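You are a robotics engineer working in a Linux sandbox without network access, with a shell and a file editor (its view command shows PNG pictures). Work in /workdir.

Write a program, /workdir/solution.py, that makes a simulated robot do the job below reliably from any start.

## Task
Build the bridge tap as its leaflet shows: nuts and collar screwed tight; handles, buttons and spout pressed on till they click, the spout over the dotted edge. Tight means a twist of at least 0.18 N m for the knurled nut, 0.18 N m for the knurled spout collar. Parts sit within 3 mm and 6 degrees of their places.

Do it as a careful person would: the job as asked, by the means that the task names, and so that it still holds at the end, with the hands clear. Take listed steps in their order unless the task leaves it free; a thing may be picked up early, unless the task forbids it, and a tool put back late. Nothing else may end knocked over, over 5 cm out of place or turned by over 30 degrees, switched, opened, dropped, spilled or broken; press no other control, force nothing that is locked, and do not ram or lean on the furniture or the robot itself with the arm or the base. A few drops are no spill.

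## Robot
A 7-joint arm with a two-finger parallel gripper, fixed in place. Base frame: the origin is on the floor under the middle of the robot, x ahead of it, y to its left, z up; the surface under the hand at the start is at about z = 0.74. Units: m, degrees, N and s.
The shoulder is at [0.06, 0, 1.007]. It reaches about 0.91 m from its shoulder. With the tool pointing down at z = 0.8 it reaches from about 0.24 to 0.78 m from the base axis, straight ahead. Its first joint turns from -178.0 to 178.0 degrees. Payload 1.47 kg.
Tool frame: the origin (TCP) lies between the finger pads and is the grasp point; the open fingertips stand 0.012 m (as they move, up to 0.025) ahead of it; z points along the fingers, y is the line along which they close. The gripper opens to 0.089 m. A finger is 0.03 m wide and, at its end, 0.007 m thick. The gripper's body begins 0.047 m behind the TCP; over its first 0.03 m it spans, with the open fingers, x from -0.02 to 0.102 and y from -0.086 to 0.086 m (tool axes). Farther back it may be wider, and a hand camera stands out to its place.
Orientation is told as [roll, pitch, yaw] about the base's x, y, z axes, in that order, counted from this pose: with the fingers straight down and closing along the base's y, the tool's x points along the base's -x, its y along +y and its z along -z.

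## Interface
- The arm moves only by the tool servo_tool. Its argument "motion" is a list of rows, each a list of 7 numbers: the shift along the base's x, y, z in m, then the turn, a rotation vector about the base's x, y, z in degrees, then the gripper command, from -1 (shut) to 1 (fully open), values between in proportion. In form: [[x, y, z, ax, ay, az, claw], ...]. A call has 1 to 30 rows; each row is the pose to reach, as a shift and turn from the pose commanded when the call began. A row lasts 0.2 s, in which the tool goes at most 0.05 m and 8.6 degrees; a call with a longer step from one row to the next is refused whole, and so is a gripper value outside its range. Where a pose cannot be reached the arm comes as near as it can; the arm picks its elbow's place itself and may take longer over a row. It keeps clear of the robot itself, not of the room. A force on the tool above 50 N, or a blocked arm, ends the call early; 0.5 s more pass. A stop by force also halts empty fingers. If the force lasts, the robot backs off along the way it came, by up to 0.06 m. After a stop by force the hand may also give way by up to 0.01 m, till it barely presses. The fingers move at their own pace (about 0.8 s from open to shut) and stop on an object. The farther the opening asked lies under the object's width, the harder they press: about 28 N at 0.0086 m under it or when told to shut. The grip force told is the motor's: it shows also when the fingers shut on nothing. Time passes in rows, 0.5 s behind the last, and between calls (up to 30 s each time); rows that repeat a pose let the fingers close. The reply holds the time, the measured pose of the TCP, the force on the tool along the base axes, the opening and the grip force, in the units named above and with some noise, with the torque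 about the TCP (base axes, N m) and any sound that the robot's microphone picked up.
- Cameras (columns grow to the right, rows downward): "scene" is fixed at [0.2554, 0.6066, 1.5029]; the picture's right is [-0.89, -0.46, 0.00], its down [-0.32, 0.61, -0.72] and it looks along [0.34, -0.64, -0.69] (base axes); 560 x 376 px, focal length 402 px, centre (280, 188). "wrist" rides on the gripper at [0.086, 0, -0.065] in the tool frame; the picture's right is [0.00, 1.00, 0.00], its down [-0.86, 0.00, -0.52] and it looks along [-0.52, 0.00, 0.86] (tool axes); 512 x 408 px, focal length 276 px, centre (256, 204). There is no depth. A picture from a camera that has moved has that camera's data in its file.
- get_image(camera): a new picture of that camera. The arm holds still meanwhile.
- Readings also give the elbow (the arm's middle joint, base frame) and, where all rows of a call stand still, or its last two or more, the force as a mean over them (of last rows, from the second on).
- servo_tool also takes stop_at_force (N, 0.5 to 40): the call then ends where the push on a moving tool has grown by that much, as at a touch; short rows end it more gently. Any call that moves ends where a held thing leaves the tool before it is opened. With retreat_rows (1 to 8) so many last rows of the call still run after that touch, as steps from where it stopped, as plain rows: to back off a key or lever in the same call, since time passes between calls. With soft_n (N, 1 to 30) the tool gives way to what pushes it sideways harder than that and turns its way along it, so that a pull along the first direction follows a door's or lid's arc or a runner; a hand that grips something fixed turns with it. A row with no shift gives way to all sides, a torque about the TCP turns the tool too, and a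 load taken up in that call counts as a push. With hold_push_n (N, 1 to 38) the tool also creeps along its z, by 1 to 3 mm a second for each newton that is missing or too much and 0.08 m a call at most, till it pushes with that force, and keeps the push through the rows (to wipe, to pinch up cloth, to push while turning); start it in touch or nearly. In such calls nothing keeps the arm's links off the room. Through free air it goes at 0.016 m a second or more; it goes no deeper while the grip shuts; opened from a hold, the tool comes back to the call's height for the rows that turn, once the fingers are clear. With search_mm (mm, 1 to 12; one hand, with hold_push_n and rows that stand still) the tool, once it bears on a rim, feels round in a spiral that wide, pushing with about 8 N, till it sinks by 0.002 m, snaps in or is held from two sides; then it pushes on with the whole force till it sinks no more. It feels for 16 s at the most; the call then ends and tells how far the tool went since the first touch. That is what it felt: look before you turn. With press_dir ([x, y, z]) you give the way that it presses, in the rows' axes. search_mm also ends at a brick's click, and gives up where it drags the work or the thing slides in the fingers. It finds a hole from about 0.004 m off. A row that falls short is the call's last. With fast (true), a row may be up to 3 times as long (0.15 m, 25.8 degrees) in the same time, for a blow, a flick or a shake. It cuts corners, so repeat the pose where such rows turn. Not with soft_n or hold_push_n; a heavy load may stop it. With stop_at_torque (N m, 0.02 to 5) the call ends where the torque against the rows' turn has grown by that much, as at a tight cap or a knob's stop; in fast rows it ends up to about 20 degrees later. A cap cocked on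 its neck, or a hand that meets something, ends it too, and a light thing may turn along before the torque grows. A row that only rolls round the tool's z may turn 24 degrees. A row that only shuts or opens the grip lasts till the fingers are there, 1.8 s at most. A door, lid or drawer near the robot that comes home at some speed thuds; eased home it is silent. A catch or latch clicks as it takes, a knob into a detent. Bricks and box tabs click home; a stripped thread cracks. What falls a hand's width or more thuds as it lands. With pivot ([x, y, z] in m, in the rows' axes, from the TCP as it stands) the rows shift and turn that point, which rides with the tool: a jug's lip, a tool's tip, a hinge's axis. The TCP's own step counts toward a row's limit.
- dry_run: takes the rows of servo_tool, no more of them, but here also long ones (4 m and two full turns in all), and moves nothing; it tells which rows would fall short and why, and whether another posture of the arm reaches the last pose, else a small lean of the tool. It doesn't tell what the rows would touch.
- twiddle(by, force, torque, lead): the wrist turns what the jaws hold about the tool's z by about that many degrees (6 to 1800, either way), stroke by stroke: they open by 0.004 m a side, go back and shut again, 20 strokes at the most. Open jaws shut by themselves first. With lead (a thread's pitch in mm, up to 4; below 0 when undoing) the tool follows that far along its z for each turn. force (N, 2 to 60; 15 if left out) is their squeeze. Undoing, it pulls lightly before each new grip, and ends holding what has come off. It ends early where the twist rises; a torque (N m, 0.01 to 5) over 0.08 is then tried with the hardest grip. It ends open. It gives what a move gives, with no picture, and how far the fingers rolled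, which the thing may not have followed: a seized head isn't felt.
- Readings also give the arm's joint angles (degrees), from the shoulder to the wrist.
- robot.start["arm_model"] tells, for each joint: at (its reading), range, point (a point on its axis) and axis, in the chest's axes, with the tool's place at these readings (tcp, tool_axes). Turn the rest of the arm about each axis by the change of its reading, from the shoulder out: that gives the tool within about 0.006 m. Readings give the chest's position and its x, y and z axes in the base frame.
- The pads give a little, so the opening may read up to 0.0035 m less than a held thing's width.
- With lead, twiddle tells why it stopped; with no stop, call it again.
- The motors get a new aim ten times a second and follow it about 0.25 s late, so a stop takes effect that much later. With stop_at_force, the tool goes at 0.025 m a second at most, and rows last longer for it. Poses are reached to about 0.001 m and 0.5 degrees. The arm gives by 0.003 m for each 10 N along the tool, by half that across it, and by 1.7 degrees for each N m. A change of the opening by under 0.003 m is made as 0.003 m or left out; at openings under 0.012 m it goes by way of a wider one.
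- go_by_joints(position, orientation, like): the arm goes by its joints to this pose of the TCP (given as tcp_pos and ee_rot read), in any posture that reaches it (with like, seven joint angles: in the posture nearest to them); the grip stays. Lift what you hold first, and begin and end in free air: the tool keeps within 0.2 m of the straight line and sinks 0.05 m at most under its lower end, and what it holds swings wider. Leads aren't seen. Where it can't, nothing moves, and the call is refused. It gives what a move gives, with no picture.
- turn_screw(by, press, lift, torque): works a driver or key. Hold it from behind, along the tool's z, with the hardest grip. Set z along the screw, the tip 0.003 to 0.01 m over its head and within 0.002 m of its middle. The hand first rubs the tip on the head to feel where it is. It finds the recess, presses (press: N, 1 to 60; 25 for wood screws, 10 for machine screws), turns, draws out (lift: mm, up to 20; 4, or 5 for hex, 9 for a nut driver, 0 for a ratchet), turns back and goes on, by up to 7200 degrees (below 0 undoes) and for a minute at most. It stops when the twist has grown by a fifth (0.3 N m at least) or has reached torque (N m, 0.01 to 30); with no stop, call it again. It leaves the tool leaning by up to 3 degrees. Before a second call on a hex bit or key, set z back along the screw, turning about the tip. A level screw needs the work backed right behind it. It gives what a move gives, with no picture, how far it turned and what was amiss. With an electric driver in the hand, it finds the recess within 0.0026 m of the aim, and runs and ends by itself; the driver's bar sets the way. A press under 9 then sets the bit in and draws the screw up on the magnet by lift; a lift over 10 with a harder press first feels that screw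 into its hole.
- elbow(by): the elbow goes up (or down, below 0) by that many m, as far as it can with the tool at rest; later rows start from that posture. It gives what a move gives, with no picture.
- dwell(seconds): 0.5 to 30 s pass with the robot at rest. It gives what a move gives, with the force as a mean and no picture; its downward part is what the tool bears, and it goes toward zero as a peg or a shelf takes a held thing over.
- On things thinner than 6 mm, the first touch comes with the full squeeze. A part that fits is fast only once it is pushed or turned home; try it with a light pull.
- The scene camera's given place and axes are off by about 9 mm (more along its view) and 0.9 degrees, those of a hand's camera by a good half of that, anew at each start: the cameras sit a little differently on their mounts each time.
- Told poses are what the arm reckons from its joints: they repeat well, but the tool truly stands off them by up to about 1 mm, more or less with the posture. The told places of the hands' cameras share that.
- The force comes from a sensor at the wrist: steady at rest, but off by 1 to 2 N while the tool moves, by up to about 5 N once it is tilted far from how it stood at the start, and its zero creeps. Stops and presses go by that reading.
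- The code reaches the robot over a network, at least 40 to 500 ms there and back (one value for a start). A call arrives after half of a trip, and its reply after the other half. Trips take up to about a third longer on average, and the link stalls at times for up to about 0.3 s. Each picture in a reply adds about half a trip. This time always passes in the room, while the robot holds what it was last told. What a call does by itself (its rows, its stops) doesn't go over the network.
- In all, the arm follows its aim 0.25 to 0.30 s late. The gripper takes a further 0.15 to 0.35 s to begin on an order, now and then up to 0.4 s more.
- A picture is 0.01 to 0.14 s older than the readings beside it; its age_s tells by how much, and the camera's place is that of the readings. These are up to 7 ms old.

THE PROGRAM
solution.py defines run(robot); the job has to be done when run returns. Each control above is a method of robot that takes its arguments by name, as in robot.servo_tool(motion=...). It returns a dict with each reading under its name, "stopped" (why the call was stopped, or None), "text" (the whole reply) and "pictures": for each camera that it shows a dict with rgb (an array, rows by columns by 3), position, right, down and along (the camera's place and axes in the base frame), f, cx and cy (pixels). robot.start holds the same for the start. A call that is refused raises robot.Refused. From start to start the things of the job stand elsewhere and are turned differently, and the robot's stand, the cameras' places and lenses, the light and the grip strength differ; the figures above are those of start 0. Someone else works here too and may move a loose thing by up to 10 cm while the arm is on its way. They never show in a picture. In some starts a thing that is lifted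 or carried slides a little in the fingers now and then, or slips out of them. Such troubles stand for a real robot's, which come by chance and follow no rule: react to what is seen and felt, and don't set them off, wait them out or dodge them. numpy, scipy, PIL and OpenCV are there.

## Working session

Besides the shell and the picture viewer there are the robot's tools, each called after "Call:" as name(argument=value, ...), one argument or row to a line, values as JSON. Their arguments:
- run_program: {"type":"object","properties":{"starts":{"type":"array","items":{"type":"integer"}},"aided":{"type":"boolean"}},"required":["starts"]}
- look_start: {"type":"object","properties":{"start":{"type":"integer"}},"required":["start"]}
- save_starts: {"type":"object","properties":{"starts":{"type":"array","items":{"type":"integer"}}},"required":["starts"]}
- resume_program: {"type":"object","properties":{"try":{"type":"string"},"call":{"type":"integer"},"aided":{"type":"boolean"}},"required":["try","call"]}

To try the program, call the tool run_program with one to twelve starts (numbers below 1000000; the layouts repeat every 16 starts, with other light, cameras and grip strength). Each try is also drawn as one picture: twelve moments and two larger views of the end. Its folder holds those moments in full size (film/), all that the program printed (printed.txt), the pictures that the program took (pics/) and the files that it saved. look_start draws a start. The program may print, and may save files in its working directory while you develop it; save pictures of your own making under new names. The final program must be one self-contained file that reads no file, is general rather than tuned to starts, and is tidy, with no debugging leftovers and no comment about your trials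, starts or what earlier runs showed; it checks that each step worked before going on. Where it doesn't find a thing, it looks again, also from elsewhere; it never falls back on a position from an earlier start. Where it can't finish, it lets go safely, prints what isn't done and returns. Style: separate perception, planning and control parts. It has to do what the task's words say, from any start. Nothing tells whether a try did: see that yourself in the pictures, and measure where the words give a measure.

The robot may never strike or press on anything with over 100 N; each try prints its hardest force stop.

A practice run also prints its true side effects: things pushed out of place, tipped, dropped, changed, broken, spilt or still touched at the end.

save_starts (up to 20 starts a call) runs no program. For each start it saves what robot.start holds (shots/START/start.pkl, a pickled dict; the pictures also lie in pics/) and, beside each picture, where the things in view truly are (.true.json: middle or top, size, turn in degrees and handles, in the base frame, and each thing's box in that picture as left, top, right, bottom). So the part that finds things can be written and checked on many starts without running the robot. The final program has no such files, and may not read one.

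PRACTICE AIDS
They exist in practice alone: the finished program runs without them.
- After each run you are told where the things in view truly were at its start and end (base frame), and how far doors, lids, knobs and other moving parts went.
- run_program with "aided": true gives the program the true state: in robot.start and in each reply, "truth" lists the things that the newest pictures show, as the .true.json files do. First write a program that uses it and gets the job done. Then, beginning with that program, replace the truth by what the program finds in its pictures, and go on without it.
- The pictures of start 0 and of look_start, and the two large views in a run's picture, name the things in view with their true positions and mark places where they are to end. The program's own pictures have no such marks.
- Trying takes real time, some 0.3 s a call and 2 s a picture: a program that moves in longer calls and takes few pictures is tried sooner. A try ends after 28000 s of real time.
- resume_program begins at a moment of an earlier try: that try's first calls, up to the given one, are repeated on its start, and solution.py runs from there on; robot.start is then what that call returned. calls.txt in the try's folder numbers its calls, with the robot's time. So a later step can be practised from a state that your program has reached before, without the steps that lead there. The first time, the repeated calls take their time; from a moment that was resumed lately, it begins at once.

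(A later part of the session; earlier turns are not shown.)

Call:
run_program(
  starts=[50,54],
  aided=true,
)

```text
start 50: the program ran to its end; ended at 2152 s after 921 calls; force stops 0; side effects: none; picture: runs/018_start50/film.png
truly, at the start (base frame, m): valve seat middle [0.597, 0.212, 0.757], turned -136.0 degrees; red tap cartridge middle [0.579, -0.286, 0.779], turned 89.0 degrees; valve shroud middle [0.624, 0.13, 0.765], turned -162.0 degrees; valve seat middle [0.597, -0.222, 0.757], turned 11.0 degrees; blue tap cartridge middle [0.519, 0.242, 0.779], turned -178.0 degrees; valve shroud middle [0.734, -0.059, 0.765], turned -179.0 degrees; spout bush middle [0.788, 0.125, 0.746], turned -120.0 degrees; knurled nut middle [0.566, 0.305, 0.758], turned -5.0 degrees; cross handle middle [0.646, 0.279, 0.766], turned 145.0 degrees; red index button middle [0.524, -0.34, 0.76], turned -29.0 degrees; knurled nut middle [0.533, -0.032, 0.758], turned 142.0 degrees; cross handle middle [0.645, -0.315, 0.766], turned -90.0 degrees; blue index button middle [0.518, 0.107, 0.76], turned -29.0 degrees; knurled spout collar middle [0.528, 0.177, 0.762], turned 130.0 degrees; swan neck spout middle [0.728, -0.315, 0.863], turned 0.0 degrees
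truly, at the end (base frame, m): red tap cartridge middle [0.639, 0.04, 0.871], turned 109.0 degrees; valve shroud middle [0.639, 0.041, 0.865], turned -172.0 degrees; blue tap cartridge middle [0.639, -0.14, 0.871], turned 151.0 degrees; valve shroud middle [0.639, -0.14, 0.865], turned 179.0 degrees; cross handle middle [0.639, 0.04, 0.896], turned -179.0 degrees; red index button middle [0.639, 0.04, 0.912], turned -4.0 degrees; cross handle middle [0.639, -0.14, 0.896], turned 90.0 degrees; blue index button middle [0.639, -0.14, 0.912], turned -55.0 degrees; knurled spout collar middle [0.639, -0.05, 0.88], turned -119.0 degrees; swan neck spout middle [0.58, -0.054, 0.954], turned -87.0 degrees; tap body middle [0.639, -0.05, 0.814], turned -90.0 degrees; tap kit board middle [0.639, -0.05, 0.808], turned -90.0 degrees; tap leaflet middle [0.928, 0.035, 0.873], turned -87.0 degrees
mounted 15 retries 0 []

start 54: the program ran to its end; ended at 1145 s after 646 calls; force stops 0; side effects: none; picture: runs/018_start54/film.png
truly, at the start (base frame, m): valve seat middle [0.682, 0.141, 0.757], turned -106.0 degrees; red tap cartridge middle [0.566, -0.268, 0.779], turned -157.0 degrees; valve shroud middle [0.529, 0.05, 0.765], turned 45.0 degrees; valve seat middle [0.724, -0.066, 0.757], turned -9.0 degrees; blue tap cartridge middle [0.518, 0.178, 0.779], turned 134.0 degrees; valve shroud middle [0.789, -0.111, 0.753], turned 5.0 degrees; spout bush middle [0.738, 0.206, 0.758], turned 135.0 degrees; knurled nut middle [0.509, 0.269, 0.756], turned -8.0 degrees; cross handle middle [0.516, -0.054, 0.766], turned -69.0 degrees; red index button middle [0.544, -0.378, 0.76], turned -36.0 degrees; knurled nut middle [0.603, -0.426, 0.756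], turned -44.0 degrees; cross handle middle [0.645, -0.315, 0.766], turned -90.0 degrees; blue index button middle [0.605, 0.114, 0.76], turned -71.0 degrees; knurled spout collar middle [0.64, 0.332, 0.757], turned -133.0 degrees; swan neck spout middle [0.728, -0.315, 0.863], turned 0.0 degrees; tap body middle [0.64, -0.05, 0.814], turned -90.0 degrees
truly, at the end (base frame, m): blue tap cartridge middle [0.641, -0.14, 0.882], turned 102.0 degrees; valve shroud middle [0.789, -0.111, 0.753], turned 5.0 degrees; spout bush middle [0.738, 0.206, 0.758], turned 135.0 degrees; knurled nut middle [0.474, 0.31, 0.747], turned 21.0 degrees; knurled spout collar middle [0.64, 0.332, 0.757], turned -133.0 degrees; swan neck spout middle [0.728, -0.315, 0.863], turned 0.0 degrees; tap body middle [0.64, -0.05, 0.814], turned -90.0 degrees; tap kit board middle [0.64, -0.05, 0.808], turned -90.0 degrees
mounted 5 retries 6 ['stopped, as too many tries went wrong; not done: knurled nut (blue side), valve shroud (red side), v']
```

```bash
cd /workdir; cut -c1-220 runs/018_start50/log.txt
```

```text
#48 82s survey() ->   cpu20
#58 116s inspect(<valve seat [596.5 212.6 757.9] tilt 4 seat:121 roud:49>) -> <valve seat [596.4 212.2 757.5] tilt 0 seat:124 roud:25> 
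#58 116s upright(<valve seat [596.4 212.2 757.5] tilt 0 seat:124 roud:25>, 0.0045, ) -> <g w24/38 lean 0> 
    confirm <valve seat [596.5 212.2 757.4] tilt 0 seat:124 roud:25>true valve seat d[ 0.5 -0.2 -0.4] tilt 0 z [0.752, 0.762]
#71 144s grip(valve seat, <g w24/38 lean 0>) ->  tcp [596.5 212.2 783. ] w23.5 F[ 0. -0.  0.]
    locate_held [-0.3  0.   1.5  0.   0.   0. ] true valve seat d[ 0.6  0.1 -0.3] tilt 0 z [0.905, 0.915]
    locate_body [ 0.1 -0.1 -0.   0.   0.  -0.1]
#75 150s hover_over(valve seat (red side)) -> [640.2  40.3 865.5] t180 y30 
#83 168s feel_down(0.0087, 0.0015) -> False tcp [639.4  40.  891.1] w23.5 F[ 0. -0.  0.]
    verify true valve seat d[ 0.1 -0.2 -0.5] tilt 0 z [0.834, 0.844]
mounted: valve seat (red side)
#103 204s inspect(<valve seat [ 596.4 -221.3  758.6] tilt 7 seat:122 roud:48>) -> <valve seat [ 596.8 -221.9  757.4] tilt 0 seat:113 roud:24> 
#103 204s upright(<valve seat [ 596.8 -221.9  757.4] tilt 0 seat:113 roud:24>, 0.0045, ) -> <g w24/38 lean 0> 
    confirm <valve seat [ 596.8 -221.8  757.4] tilt 0 seat:113 roud:24>true valve seat d[ 0.2 -0.2 -0.4] tilt 0 z [0.752, 0.762]
#117 233s grip(valve seat, <g w24/38 lean 0>) ->  tcp [ 597.  -221.5  781.4] w23.5 F[0. 0. 0.]
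    locate_held [-1.2  0.   0.2  0.   0.   0. ] true valve seat d[ 0.5 -1.2  0.5] tilt 0 z [0.907, 0.917]
    locate_body [-0.3  0.2 -0.   0.   0.   0.2]
#122 241s hover_over(valve seat (blue side)) -> [ 639.7 -140.8  864.1] t180 y-75 
#128 255s feel_down(0.0086, 0.0015) -> True tcp [ 640.  -140.2  891. ] w23.5 F[-0.  0.  0.]
    verify true valve seat d[ 0.6 -0.3 -0.5] tilt 0 z [0.834, 0.844]
mounted: valve seat (blue side)
#143 280s inspect(<red cartridge [ 578.2 -285.4  778.5] tilt 1 idge:132 idge:49>) -> <red cartridge [ 578.7 -285.7  779.3] tilt 0 idge:149 idge:58> 
#143 280s upright(<red cartridge [ 578.7 -285.7  779.3] tilt 0 idge:149 idge:58>, 0.0320, ) -> <g w8/22 lean 0> 
    confirm <red cartridge [ 578.7 -285.7  779.3] tilt 0 idge:149 idge:58>true red tap cartridge d[ 0.3 -0.3 -0.3] tilt 0 z [0.752, 0.806]
#155 306s grip(red cartridge, <g w8/22 lean 0>) ->  tcp [ 578.8 -285.7  809.4] w7.9 F[0. 0. 0.]
    locate_held [1.4 0.  2.5 0.  0.  0. ] true red tap cartridge d[-0.7 -0.8 -0.7] tilt 3 z [0.902, 0.957]
    locate_body [0.2 0.  0.  0.  0.  0. ]
#160 314s hover_over(red cartridge (red side)) -> [639.1  39.1 903.9] t180 y75 
#166 329s feel_down(0.0256, 0.0015) -> True tcp [639.5  38.7 922. ] w7.9 F[1. 0. 0.]
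#178 353s press(32, 0.9009) -> False tcp [639.1  39.2 899.2] w7.9 F[1. 0. 0.]
#185 370s feel_down(0.0270) -> True tcp [639.4  40.9 921.9] w0.0 F[-0.  0.  0.]
#193 387s press(40, 0.9193) -> False tcp [639.7  41.  922. ] w0.0 F[-0.  0.  1.]
top -0.00031660997000682034
    verify true red tap cartridge d[-0.4 -0.4 -0.4] tilt 0 z [0.844, 0.898]
mounted: red cartridge (red side)
#207 410s inspect(<blue cartridge [518.7 242.7 779.5] tilt 4 idge:84 tton:40>) -> <blue cartridge [518.5 242.2 779.3] tilt 0 idge:131 idge:51> 
#207 410s upright(<blue cartridge [518.5 242.2 779.3] tilt 0 idge:131 idge:51>, 0.0320, ) -> <g w8/22 lean 0> 
    confirm <blue cartridge [518.4 242.3 779.3] tilt 0 idge:131 idge:51>true blue tap cartridge d[ 0.6 -0.3 -0.3] tilt 0 z [0.752, 0.806]
#220 437s grip(blue cartridge, <g w8/22 lean 0>) ->  tcp [518.5 243.1 808.8] w7.9 F[ 0.  0. -1.]
    locate_held [-0.8  0.  -0.3  0.   0.   0. ] true blue tap cartridge d[ 0.1 -1.4 -0.8] tilt 0 z [0.906, 0.96]
    locate_body [-0.5  0.1 -0.   0.   0.   0.1]
#225 447s hover_over(blue cartridge (blue side)) -> [ 639.4 -140.4  901.1] t180 y-90 
#231 462s feel_down(0.0258, 0.0015) -> True tcp [ 639.9 -139.8  917.9] w7.9 F[0. 1. 0.]
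#244 489s press(32, 0.8981) -> False tcp [ 639.7 -139.8  898.9] w7.9 F[ 1.  3. -0.]
#251 504s feel_down(0.0270) -> False tcp [ 639.2 -139.7  921.9] w0.0 F[ 1. -0.  2.]
#259 523s press(40, 0.9193) -> False tcp [ 639.9 -139.7  922. ] w0.0 F[1. 0. 1.]
top -0.000315575609876495
    verify true blue tap cartridge d[-0.4 -1.5 -0.4] tilt 0 z [0.844, 0.898]
mounted: blue cartridge (blue side)
#277 555s inspect(<knurled nut [532.7 -31.7 758.7] tilt 2  nut:233 llar:42>) -> <knurled nut [532.6 -31.8 758.9] tilt 0  nut:220 bush:-8>  cpu6
#277 555s upright(<knurled nut [532.6 -31.8 758.9] tilt 0  nut:220 bush:-8>, 0.0020, ) -> <g w37/51 lean 0> 
    confirm <knurled nut [532.6 -31.8 758.9] tilt 0  nut:220 bush:-8>true knurled nut d[ 0.4 -0.2 -0.9] tilt 0 z [0.752, 0.765]
#290 585s grip(knurled nut, <g w37/51 lean 0>) ->  tcp [532.  -31.5 778.9] w36.3 F[-0. -0.  0.]
    locate_held [-3.9  0.   3.1  0.   0.   0. ] true knurled nut d[2.2 3.1 3. ] tilt 0 z [0.905, 0.918]
    locate_body [ 0.1 -0.5  0.   0.   0.  -0.2]
#295 593s hover_over(knurled nut (red side)) -> [641.1  43.3 885.9] t180 y60 
#303 612s feel_down(0.0132, 0.0015) -> True tcp [641.4  43.2 891. ] w36.3 F[-1. -0.  0.]
   #308 twiddle the twist at the wrist rose to the torque asked for [] 243.0
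#308 758s screw(0.2600, 1.5000, 8) -> 4.6750 tcp [638.7  40.3 886.8] w54.3 F[ 0. -0.  0.]
    verify true knurled nut d[ 0.8 -0.  -1. ] tilt 0 z [0.856, 0.869]
mounted: knurled nut (red side)
#325 789s inspect(<knurled nut [565.3 305.7 759. ] tilt 4  nut:193 roud:43>) -> <knurled nut [565.5 305.3 758.9] tilt 0  nut:209 llar:-6> 
#325 789s upright(<knurled nut [565.5 305.3 758.9] tilt 0  nut:209 llar:-6>, 0.0020, ) -> <g w37/51 lean 0> 
    confirm <knurled nut [565.6 305.3 758.9] tilt 0  nut:209 llar:-6>true knurled nut d[ 0.4 -0.3 -0.9] tilt 0 z [0.752, 0.765]
#337 814s grip(knurled nut, <g w37/51 lean 0>) ->  tcp [566.3 305.4 779.1] w36.1 F[ 0.  0. -0.]
    locate_held [-2.7  0.   2.6  0.   0.   0. ] true knurled nut d[1.2 2.  2.2] tilt 0 z [0.905, 0.918]
    locate_body [ 0.3  0.3  0.   0.   0.  -0. ]
#343 826s hover_over(knurled nut (blue side)) -> [ 640.7 -137.3  885.4] t180 y60 
#351 844s feel_down(0.0133, 0.0015) -> True tcp [ 640.6 -137.5  891.2] w36.1 F[ 0. -0.  0.]
   #356 twiddle the twist at the wrist rose to the torque asked for [] 1.0
#356 968s screw(0.2600, 1.5000, 8) -> 4.2500 tcp [ 639.3 -140.1  886.9] w53.9 F[ 0. -0.  0.]
    verify true knurled nut d[ 0.6 -0.3 -1. ] tilt 0 z [0.856, 0.869]
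mounted: knurled nut (blue side)
#375 1002s inspect(<valve shroud [623.6 129.8 766. ] tilt 2 roud:162 llar:143>) -> <valve shroud [623.5 130.2 765.9] tilt 0 roud:159 llar:90> 
#375 1002s upright(<valve shroud [623.5 130.2 765.9] tilt 0 roud:159 llar:90>, 0.0030, ) -> <g w44/58 lean 0> 
    confirm <valve shroud [623.5 130.1 765.9] tilt 0 roud:159 llar:90>true valve shroud d[ 0.5 -0.1 -0.9] tilt 0 z [0.752, 0.779]
#388 1029s grip(valve shroud, <g w44/58 lean 0>) ->  tcp [624.2 129.8 779. ] w43.6 F[ 0. -0. -0.]
    locate_held [-0.6  0.  -0.6  0.   0.   0. ] true valve shroud d[-0.1  0.1 -0.6] tilt 0 z [0.909, 0.936]
    locate_body [-0.4 -0.  -0.   0.   0.  -0.1]
#393 1037s hover_over(valve shroud (red side)) -> [639.6  40.9 878.4] t180 y60 
#401 1057s feel_down(0.0212, 0.0015) -> True tcp [639.8  40.6 878.9] w43.6 F[0. 0. 0.]
    verify true valve shroud d[ 0.7  0.7 -1. ] tilt 0 z [0.852, 0.879]
mounted: valve shroud (red side)
#419 1090s inspect(<valve shroud [733.5 -58.8 765.7] tilt 1 roud:149 llar:137>) -> <valve shroud [733.5 -58.8 765.9] tilt 0 roud:136 llar:120> 
#419 1090s upright(<valve shroud [733.5 -58.8 765.9] tilt 0 roud:136 llar:120>, 0.0030, ) -> <g w44/58 lean 0> 
    confirm <valve shroud [733.4 -58.9 765.9] tilt 0 roud:136 llar:120>true valve shroud d[ 0.6 -0.1 -0.9] tilt 0 z [0.752, 0.779]
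#433 1123s grip(valve shroud, <g w44/58 lean 0>) ->  tcp [733.5 -58.8 778.6] w43.1 F[ 1.  0. -0.]
    locate_held [ 0.3  0.  -1.1  0.   0.   0. ] true valve shroud d[ 0.4  0.3 -0.7] tilt 0 z [0.909, 0.936]
    locate_body [0.4 0.5 0.  0.  0.  0.1]
#438 1133s hover_over(valve shroud (blue side)) -> [ 639.1 -139.1  877.9] t180 y-15 
#446 1153s feel_down(0.0202, 0.0015) -> True tcp [ 639.4 -139.   878.5] w42.5 F[1. 0. 0.]
    verify true valve shroud d[ 0.6  0.1 -1. ] tilt 0 z [0.852, 0.879]
mounted: valve shroud (blue side)
#462 1182s inspect(<cross handle [644.9 280.1 766.8] tilt 5 ndle:84 roud:62>) -> <cross handle [645.4 279.1 766.4] tilt 0 ndle:124 roud:50> 
#462 1182s upright(<cross handle [645.4 279.1 766.4] tilt 0 ndle:124 roud:50>, 0.0235, ) -> <g w22/36 lean 0> 
    confirm <cross handle [645.4 279.1 766.4] tilt 0 ndle:124 roud:50>true cross handle d[ 0.6 -0.1 -0.4] tilt 0 z [0.752, 0.78]
#475 1211s grip(cross handle, <g w22/36 lean 0>) ->  tcp [645.9 279.3 801.8] w22.0 F[ 0.  0. -0.]
    locate_held [-0.1  0.   0.1  0.   0.   0. ] true cross handle d[-0.3 -0.3 -1. ] tilt 0 z [0.937, 0.965]
    locate_body [-0.1 -0.7  0.   0.   0.  -0. ]
#479 1218s hover_over(cross handle (red side)) -> [639.6  40.2 931.1] t180 y-0 
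#487 1237s feel_down(0.0204, 0.0015) -> True tcp [639.4  40.4 933. ] w22.0 F[ 0.  0. -1.]
   #493 servo_tool None ['heard: snap'] 
#494 1252s press(32, 0.9281) -> True tcp [639.7  40.  930.2] w22.0 F[ 2. -1. -0.]
    verify true cross handle d[ 0.6 -0.2 -0.4] tilt 0 z [0.882, 0.91]
mounted: cross handle (red side)
#512 1288s inspect(<cross handle [ 644.  -314.2  765.9] tilt 3 ndle:98 roud:58>) -> <cross handle [ 644.3 -314.9  766.3] tilt 0 ndle:118 roud:59>  cpu4
#512 1288s upright(<cross handle [ 644.3 -314.9  766.3] tilt 0 ndle:118 roud:59>, 0.0235, ) ->  
#512 1288s restanding(<cross handle [ 644.3 -314.9  766.3] tilt 0 ndle:118 roud:59>) -> (<g w42/56 lean 8>, [460.  320.1 740.4] t0 y-90) 
    confirm <cross handle [ 644.5 -314.7  766.3] tilt 0 ndle:118 roud:59>true cross handle d[ 0.5 -0.3 -0.3] tilt 0 z [0.752, 0.78]
#526 1317s grip(cross handle, <g w42/56 lean 8>) ->  tcp [ 657.5 -327.6  781.3] w42.9 F[-0.  0. -0.]
#534 1338s feel_down(0.0081) -> True tcp [447.4 307.3 769.3] w42.9 F[ 0.  0. -0.]
#536 1343s put_down([460.  320.1 740.4] t0 y-90) ->  tcp [451.7 311.5 819.2] w56.3 F[ 0.  0. -1.]
#546 1359s inspect(<cross handle [460.3 320.1 754.9] tilt 0 ndle:inf>) -> <cross handle [459.4 319.9 754.4] tilt 0 ndle:91 roud:33> 
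#546 1359s upright(<cross handle [459.4 319.9 754.4] tilt 0 ndle:91 roud:33>, 0.0235, ) -> <g w22/36 lean 0> 
    confirm <cross handle [459.5 319.9 754.3] tilt 0 ndle:91 roud:33>true cross handle d[ 0.5  0.1 -0.3] tilt 0 z [0.74, 0.768]
#559 1388s grip(cross handle, <g w22/36 lean 0>) ->  tcp [459.6 320.2 790. ] w22.0 F[0. 1. 1.]
    locate_held [0.6 0.  0.3 0.  0.  0. ] true cross handle d[ 0.  -0.7 -0.7] tilt 0 z [0.937, 0.965]
    locate_body [-0.8  0.4 -0.   0.   0.   0.3]
#565 1400s hover_over(cross handle (blue side)) -> [ 639.  -138.8  931.3] t180 y-90 
#572 1417s feel_down(0.0201, 0.0015) -> True tcp [ 639.8 -139.5  933.3] w22.0 F[ 0. -0.  0.]
   #576 servo_tool None ['heard: snap'] 
#577 1428s press(32, 0.9283) -> True tcp [ 639.7 -139.4  930.1] w22.0 F[ 3. -1. -0.]
    verify true cross handle d[ 1.  -0.6 -0.4] tilt 0 z [0.882, 0.91]
mounted: cross handle (blue side)
#592 1456s inspect(<red button [ 523.4 -340.   760.3] tilt 11 tton:85 bush:32>) -> <red button [ 523.3 -339.7  760.4] tilt 0 tton:89 tton:14> 
#592 1456s upright(<red button [ 523.3 -339.7  760.4] tilt 0 tton:89 tton:14>, 0.0065, ) -> <g w21/35 lean 0> 
    confirm <red button [ 523.5 -340.   760.4] tilt 0 tton:89 tton:14>true red index button d[ 0.5 -0.  -0.4] tilt 0 z [0.752, 0.768]
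#605 1482s grip(red button, <g w21/35 lean 0>) ->  tcp [ 523.7 -340.3  783.2] w20.9 F[ 0.  0. -0.]
    locate_held [-0.2  0.  -0.1  0.   0.   0. ] true red index button d[-0.1  0.8  0.4] tilt 0 z [0.951, 0.967]
    locate_body [ 1.   0.1 -0.   0.   0.  -0.1]
#611 1491s hover_over(red button (red side)) -> [639.4  40.8 936. ] t180 y75 
#618 1508s feel_down(0.0101, 0.0015) -> True tcp [639.7  40.  939.6] w20.5 F[-0. -0. -0.]
   #619 servo_tool None ['heard: snap'] 
#620 1512s press(32, 0.9330) -> True tcp [640.   39.7 935.2] w20.5 F[ 0. -2.  1.]
    verify true red index button d[ 0.7 -0.7 -0.5] tilt 0 z [0.904, 0.92]
mounted: red button (red side)
#639 1546s inspect(<blue button [518.  107.7 761. ] tilt 5 tton:82 bush:43>) -> <blue button [517.6 107.3 760.4] tilt 0 tton:86 bush:20> 
#639 1546s upright(<blue button [517.6 107.3 760.4] tilt 0 tton:86 bush:20>, 0.0065, ) -> <g w21/35 lean 0> 
    confirm <blue button [517.5 107.3 760.4] tilt 0 tton:86 bush:20>true blue index button d[ 0.5 -0.3 -0.4] tilt 0 z [0.752, 0.768]
#652 1573s grip(blue button, <g w21/35 lean 0>) ->  tcp [517.8 107.4 783.2] w20.5 F[ 0.  1. -0.]
    locate_held [-1.3  0.  -0.   0.   0.   0. ] true blue index button d[-0.4 -2.1  0.2] tilt 0 z [0.951, 0.967]
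    locate_body [-1.  -0.  -0.   0.   0.   0.1]
#658 1584s hover_over(blue button (blue side)) -> [ 639.  -140.7  936. ] t180 y-90 
#666 1602s feel_down(0.0100, 0.0015) -> True tcp [ 639.5 -140.   939.6] w20.5 F[ 1.  1. -0.]
   #668 servo_tool None ['heard: snap'] 
#669 1609s press(32, 0.9330) -> True tcp [ 639.6 -139.5  935.3] w20.5 F[ 3.  1. -1.]
    verify true blue index button d[ 1.  -0.7 -0.4] tilt 0 z [0.904, 0.92]
mounted: blue button (blue side)
#686 1643s inspect(<spout bush [787.9 126.1 745.6] tilt 2 bush:60 tton:18>) -> <spout bush [787.4 125.7 746.4] tilt 0 bush:101 roud:29> 
#686 1643s upright(<spout bush [787.4 125.7 746.4] tilt 0 bush:101 roud:29>, 0.0065, ) ->  
#686 1643s restanding(<spout bush [787.4 125.7 746.4] tilt 0 bush:101 roud:29>) -> (<g w22/36 lean 8>, [ 469.5 -329.9  740.3] t0 y143) 
    confirm <spout bush [787.4 125.7 746.4] tilt 0 bush:101 roud:29>true spout bush d[ 0.6 -0.7 -0.4] tilt 0 z [0.74, 0.752]
#699 1672s grip(spout bush, <g w22/36 lean 8>) ->  tcp [784.9 126.4 770.1] w22.0 F[0. 1. 0.]
#707 1695s feel_down(0.0088) -> True tcp [ 472.  -332.3  770.3] w22.0 F[1. 0. 0.]
#709 1700s put_down([ 469.5 -329.9  740.3] t0 y143) ->  tcp [ 476.6 -337.   820.3] w36.1 F[ 0.  0. -0.]
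#719 1716s inspect(<spout bush [ 470.2 -330.5  747.4] tilt 0 bush:inf>) -> <spout bush [ 469.1 -329.6  746.4] tilt 0 bush:117 llar:5> 
#719 1716s upright(<spout bush [ 469.1 -329.6  746.4] tilt 0 bush:117 llar:5>, 0.0065, ) -> <g w22/36 lean 0> 
    confirm <spout bush [ 469.1 -329.6  746.4] tilt 0 bush:117 llar:5>true spout bush d[-0.1 -0.4 -0.4] tilt 0 z [0.74, 0.752]
#732 1743s grip(spout bush, <g w22/36 lean 0>) ->  tcp [ 469.  -330.1  771.2] w21.6 F[ 0.  0. -0.]
    locate_held [-3.   0.   2.1  0.   0.   0. ] true spout bush d[1.4 2.8 2.8] tilt 0 z [0.918, 0.93]
    locate_body [ 0.5 -0.3  0.   0.   0.  -0.1]
#737 1753s hover_over(spout bush (middle)) -> [640.6 -47.  896.1] t180 y60 
#744 1769s feel_down(0.0101, 0.0015) -> True tcp [640.6 -47.2 907.1] w21.6 F[0. 1. 0.]
    verify true spout bush d[ 0.9 -0.3 10.5] tilt 33 z [0.866, 0.892]
mounted: spout bush (middle)
#761 1799s inspect(<spout collar [527.9 178.  763. ] tilt 3 llar:231 roud:114>) -> <spout collar [527.5 177.3 762.8] tilt 0 llar:188 roud:75> 
#761 1799s upright(<spout collar [527.5 177.3 762.8] tilt 0 llar:188 roud:75>, 0.0080, ) -> <g w36/50 lean 0> 
    confirm <spout collar [527.5 177.3 762.8] tilt 0 llar:188 roud:75>true knurled spout collar d[ 0.5 -0.3 -0.8] tilt 0 z [0.752, 0.773]
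#774 1826s grip(spout collar, <g w36/50 lean 0>) ->  tcp [527.9 177.7 785.3] w35.2 F[ 0.  1. -0.]
    locate_held [-1.8  0.   1.4  0.   0.   0. ] true knurled spout collar d[ 1.3 -1.3  0.2] tilt 0 z [0.915, 0.936]
    locate_body [ 0.1 -0.1 -0.   0.   0.  -0.2]
#780 1837s hover_over(spout collar (middle)) -> [640.7 -50.6 900.2] t180 y-30 
#788 1855s feel_down(0.0132, 0.0015) -> True tcp [639.9 -50.1 904. ] w35.2 F[ 0.  1. -0.]
   #789 twiddle the twist at the wrist rose to the torque asked for [] 201.0
#789 1892s screw(0.2600, 1.5000, 8) -> 0.5583 tcp [639.9 -49.7 903. ] w53.2 F[ 0.  0. -0.]
    verify true spout bush d[ 0.8 -0.2  2.1] tilt 37 z [0.866, 0.892]
mounted: spout collar (middle)
#810 1926s inspect(<spout [ 727.1 -313.9  862.3] tilt 0 >) -> <spout [ 727.1 -313.9  862.3] tilt 0 > 
#810 1926s slanted(<spout [ 727.1 -313.9  862.3] tilt 0 >, [639.2 -49.8 847.5] t0 y-180) -> <g w20/34 lean 30> 
    confirm <spout [ 727.1 -313.9  862.3] tilt 0 >true swan neck spout d[ 0.9 -1.1  0.7] tilt 0 z [0.755, 0.972]
#825 1962s grip(spout, <g w20/34 lean 30>) ->  tcp [ 720.9 -258.   891.1] w20.0 F[ 0. -0.  0.]
    locate_held [-6.7 -0.  -1.6  0.   0.   0. ] true swan neck spout d[-2.3 -6.3  0.9] tilt 3 z [0.925, 1.144]
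    locate_body [-0.1 -0.  -0.   0.   0.  -0.2]
#832 1975s hover_over(spout (middle)) -> [638.8 -50.8 986.7] t150 y-105 
#840 1993s feel_down(0.0439, 0.0015) -> True tcp [ 639.3  -50.8 1027.9] w20.0 F[-0.  0. -2.]
#845 2003s feel_down(0.0439, 0.0015) -> True tcp [ 639.6  -50.6 1028.2] w20.0 F[ 0. -0. -2.]
#850 2012s feel_down(0.0434, 0.0015) -> True tcp [ 639.6  -49.5 1028. ] w20.0 F[ 0.  0. -2.]
#855 2021s feel_down(0.0440, 0.0015) -> True tcp [ 638.2  -50.3 1028. ] w20.0 F[ 0.  0. -3.]
#858 2027s feel_down(0.0442, 0.0015) -> True tcp [ 637.8  -51.2 1026.9] w20.0 F[ 0. -0. -2.]
#863 2036s feel_down(0.0436, 0.0015) -> True tcp [ 638.8  -51.2 1027.9] w20.0 F[ 0. -0. -2.]
#868 2046s feel_down(0.0440, 0.0015) -> True tcp [ 639.8  -52.  1027.8] w20.0 F[ 0.  0. -2.]
#871 2052s feel_down(0.0442, 0.0015) -> True tcp [ 640.7  -51.4 1027.9] w20.0 F[ 0.  0. -2.]
#876 2061s feel_down(0.0442, 0.0015) -> True tcp [ 640.7  -49.5 1028. ] w20.0 F[-0.  0. -2.]
#880 2068s feel_down(0.0439, 0.0015) -> True tcp [ 639.4  -49.5 1027. ] w20.0 F[ 0.  0. -2.]
#885 2078s feel_down(0.0434, 0.0015) -> True tcp [ 638.9  -48.9 1025.8] w20.0 F[ 0.  0. -2.]
#890 2088s feel_down(0.0440, 0.0015) -> True tcp [ 637.8  -50.1 1026.5] w20.0 F[ 1.  0. -3.]
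#894 2095s feel_down(0.0440, 0.0015) -> True tcp [ 637.6  -50.5 1024. ] w20.0 F[ 1.  0. -2.]
#910 2129s press(32, 0.9837) -> False tcp [638.5 -47.9 985.6] w20.0 F[ 4.  4. -2.]
    verify true swan neck spout d[-5.  -4.4 -2. ] tilt 3 z [0.842, 1.065]
mounted: spout (middle)
```

View /workdir/runs/018_start50/film.png

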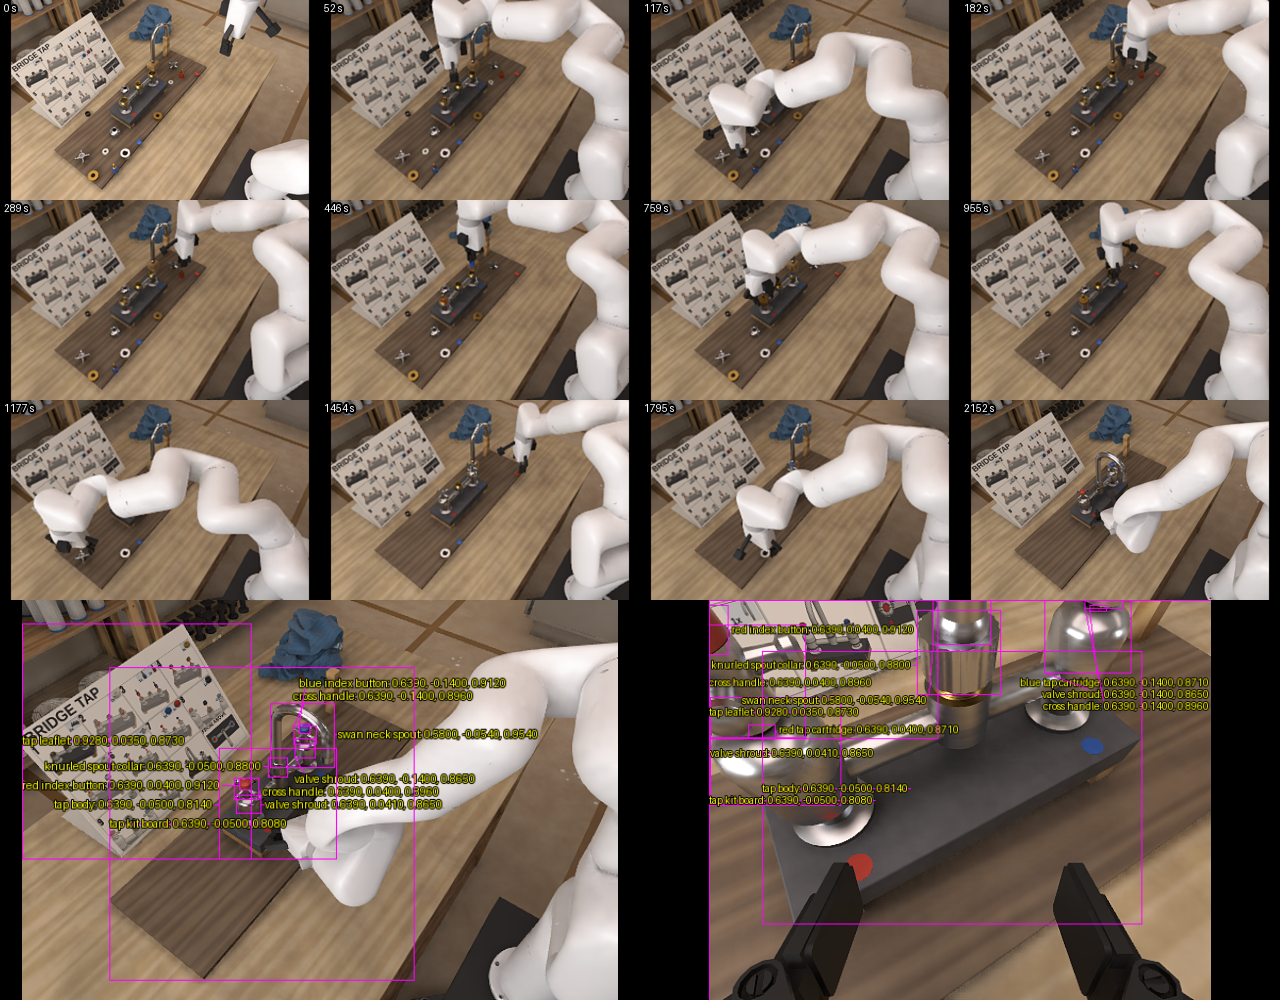

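```bash
cd /workdir; ls; wc -l src/*.py
```

```text
dev
mont.py
pics
runs
shots
solution.py
src
start0
v
   35 src/00_head.py
  171 src/10_geometry.py
  130 src/20_shapes.py
  126 src/22_kit.py
   51 src/25_hand.py
  197 src/30_view.py
   85 src/34_body.py
  110 src/36_search.py
  162 src/38_scene.py
   93 src/50_kinematics.py
  111 src/55_paths.py
  196 src/58_grasps.py
  200 src/70_control.py
  135 src/80_observer.py
  231 src/90_job.py
 2033 total
```

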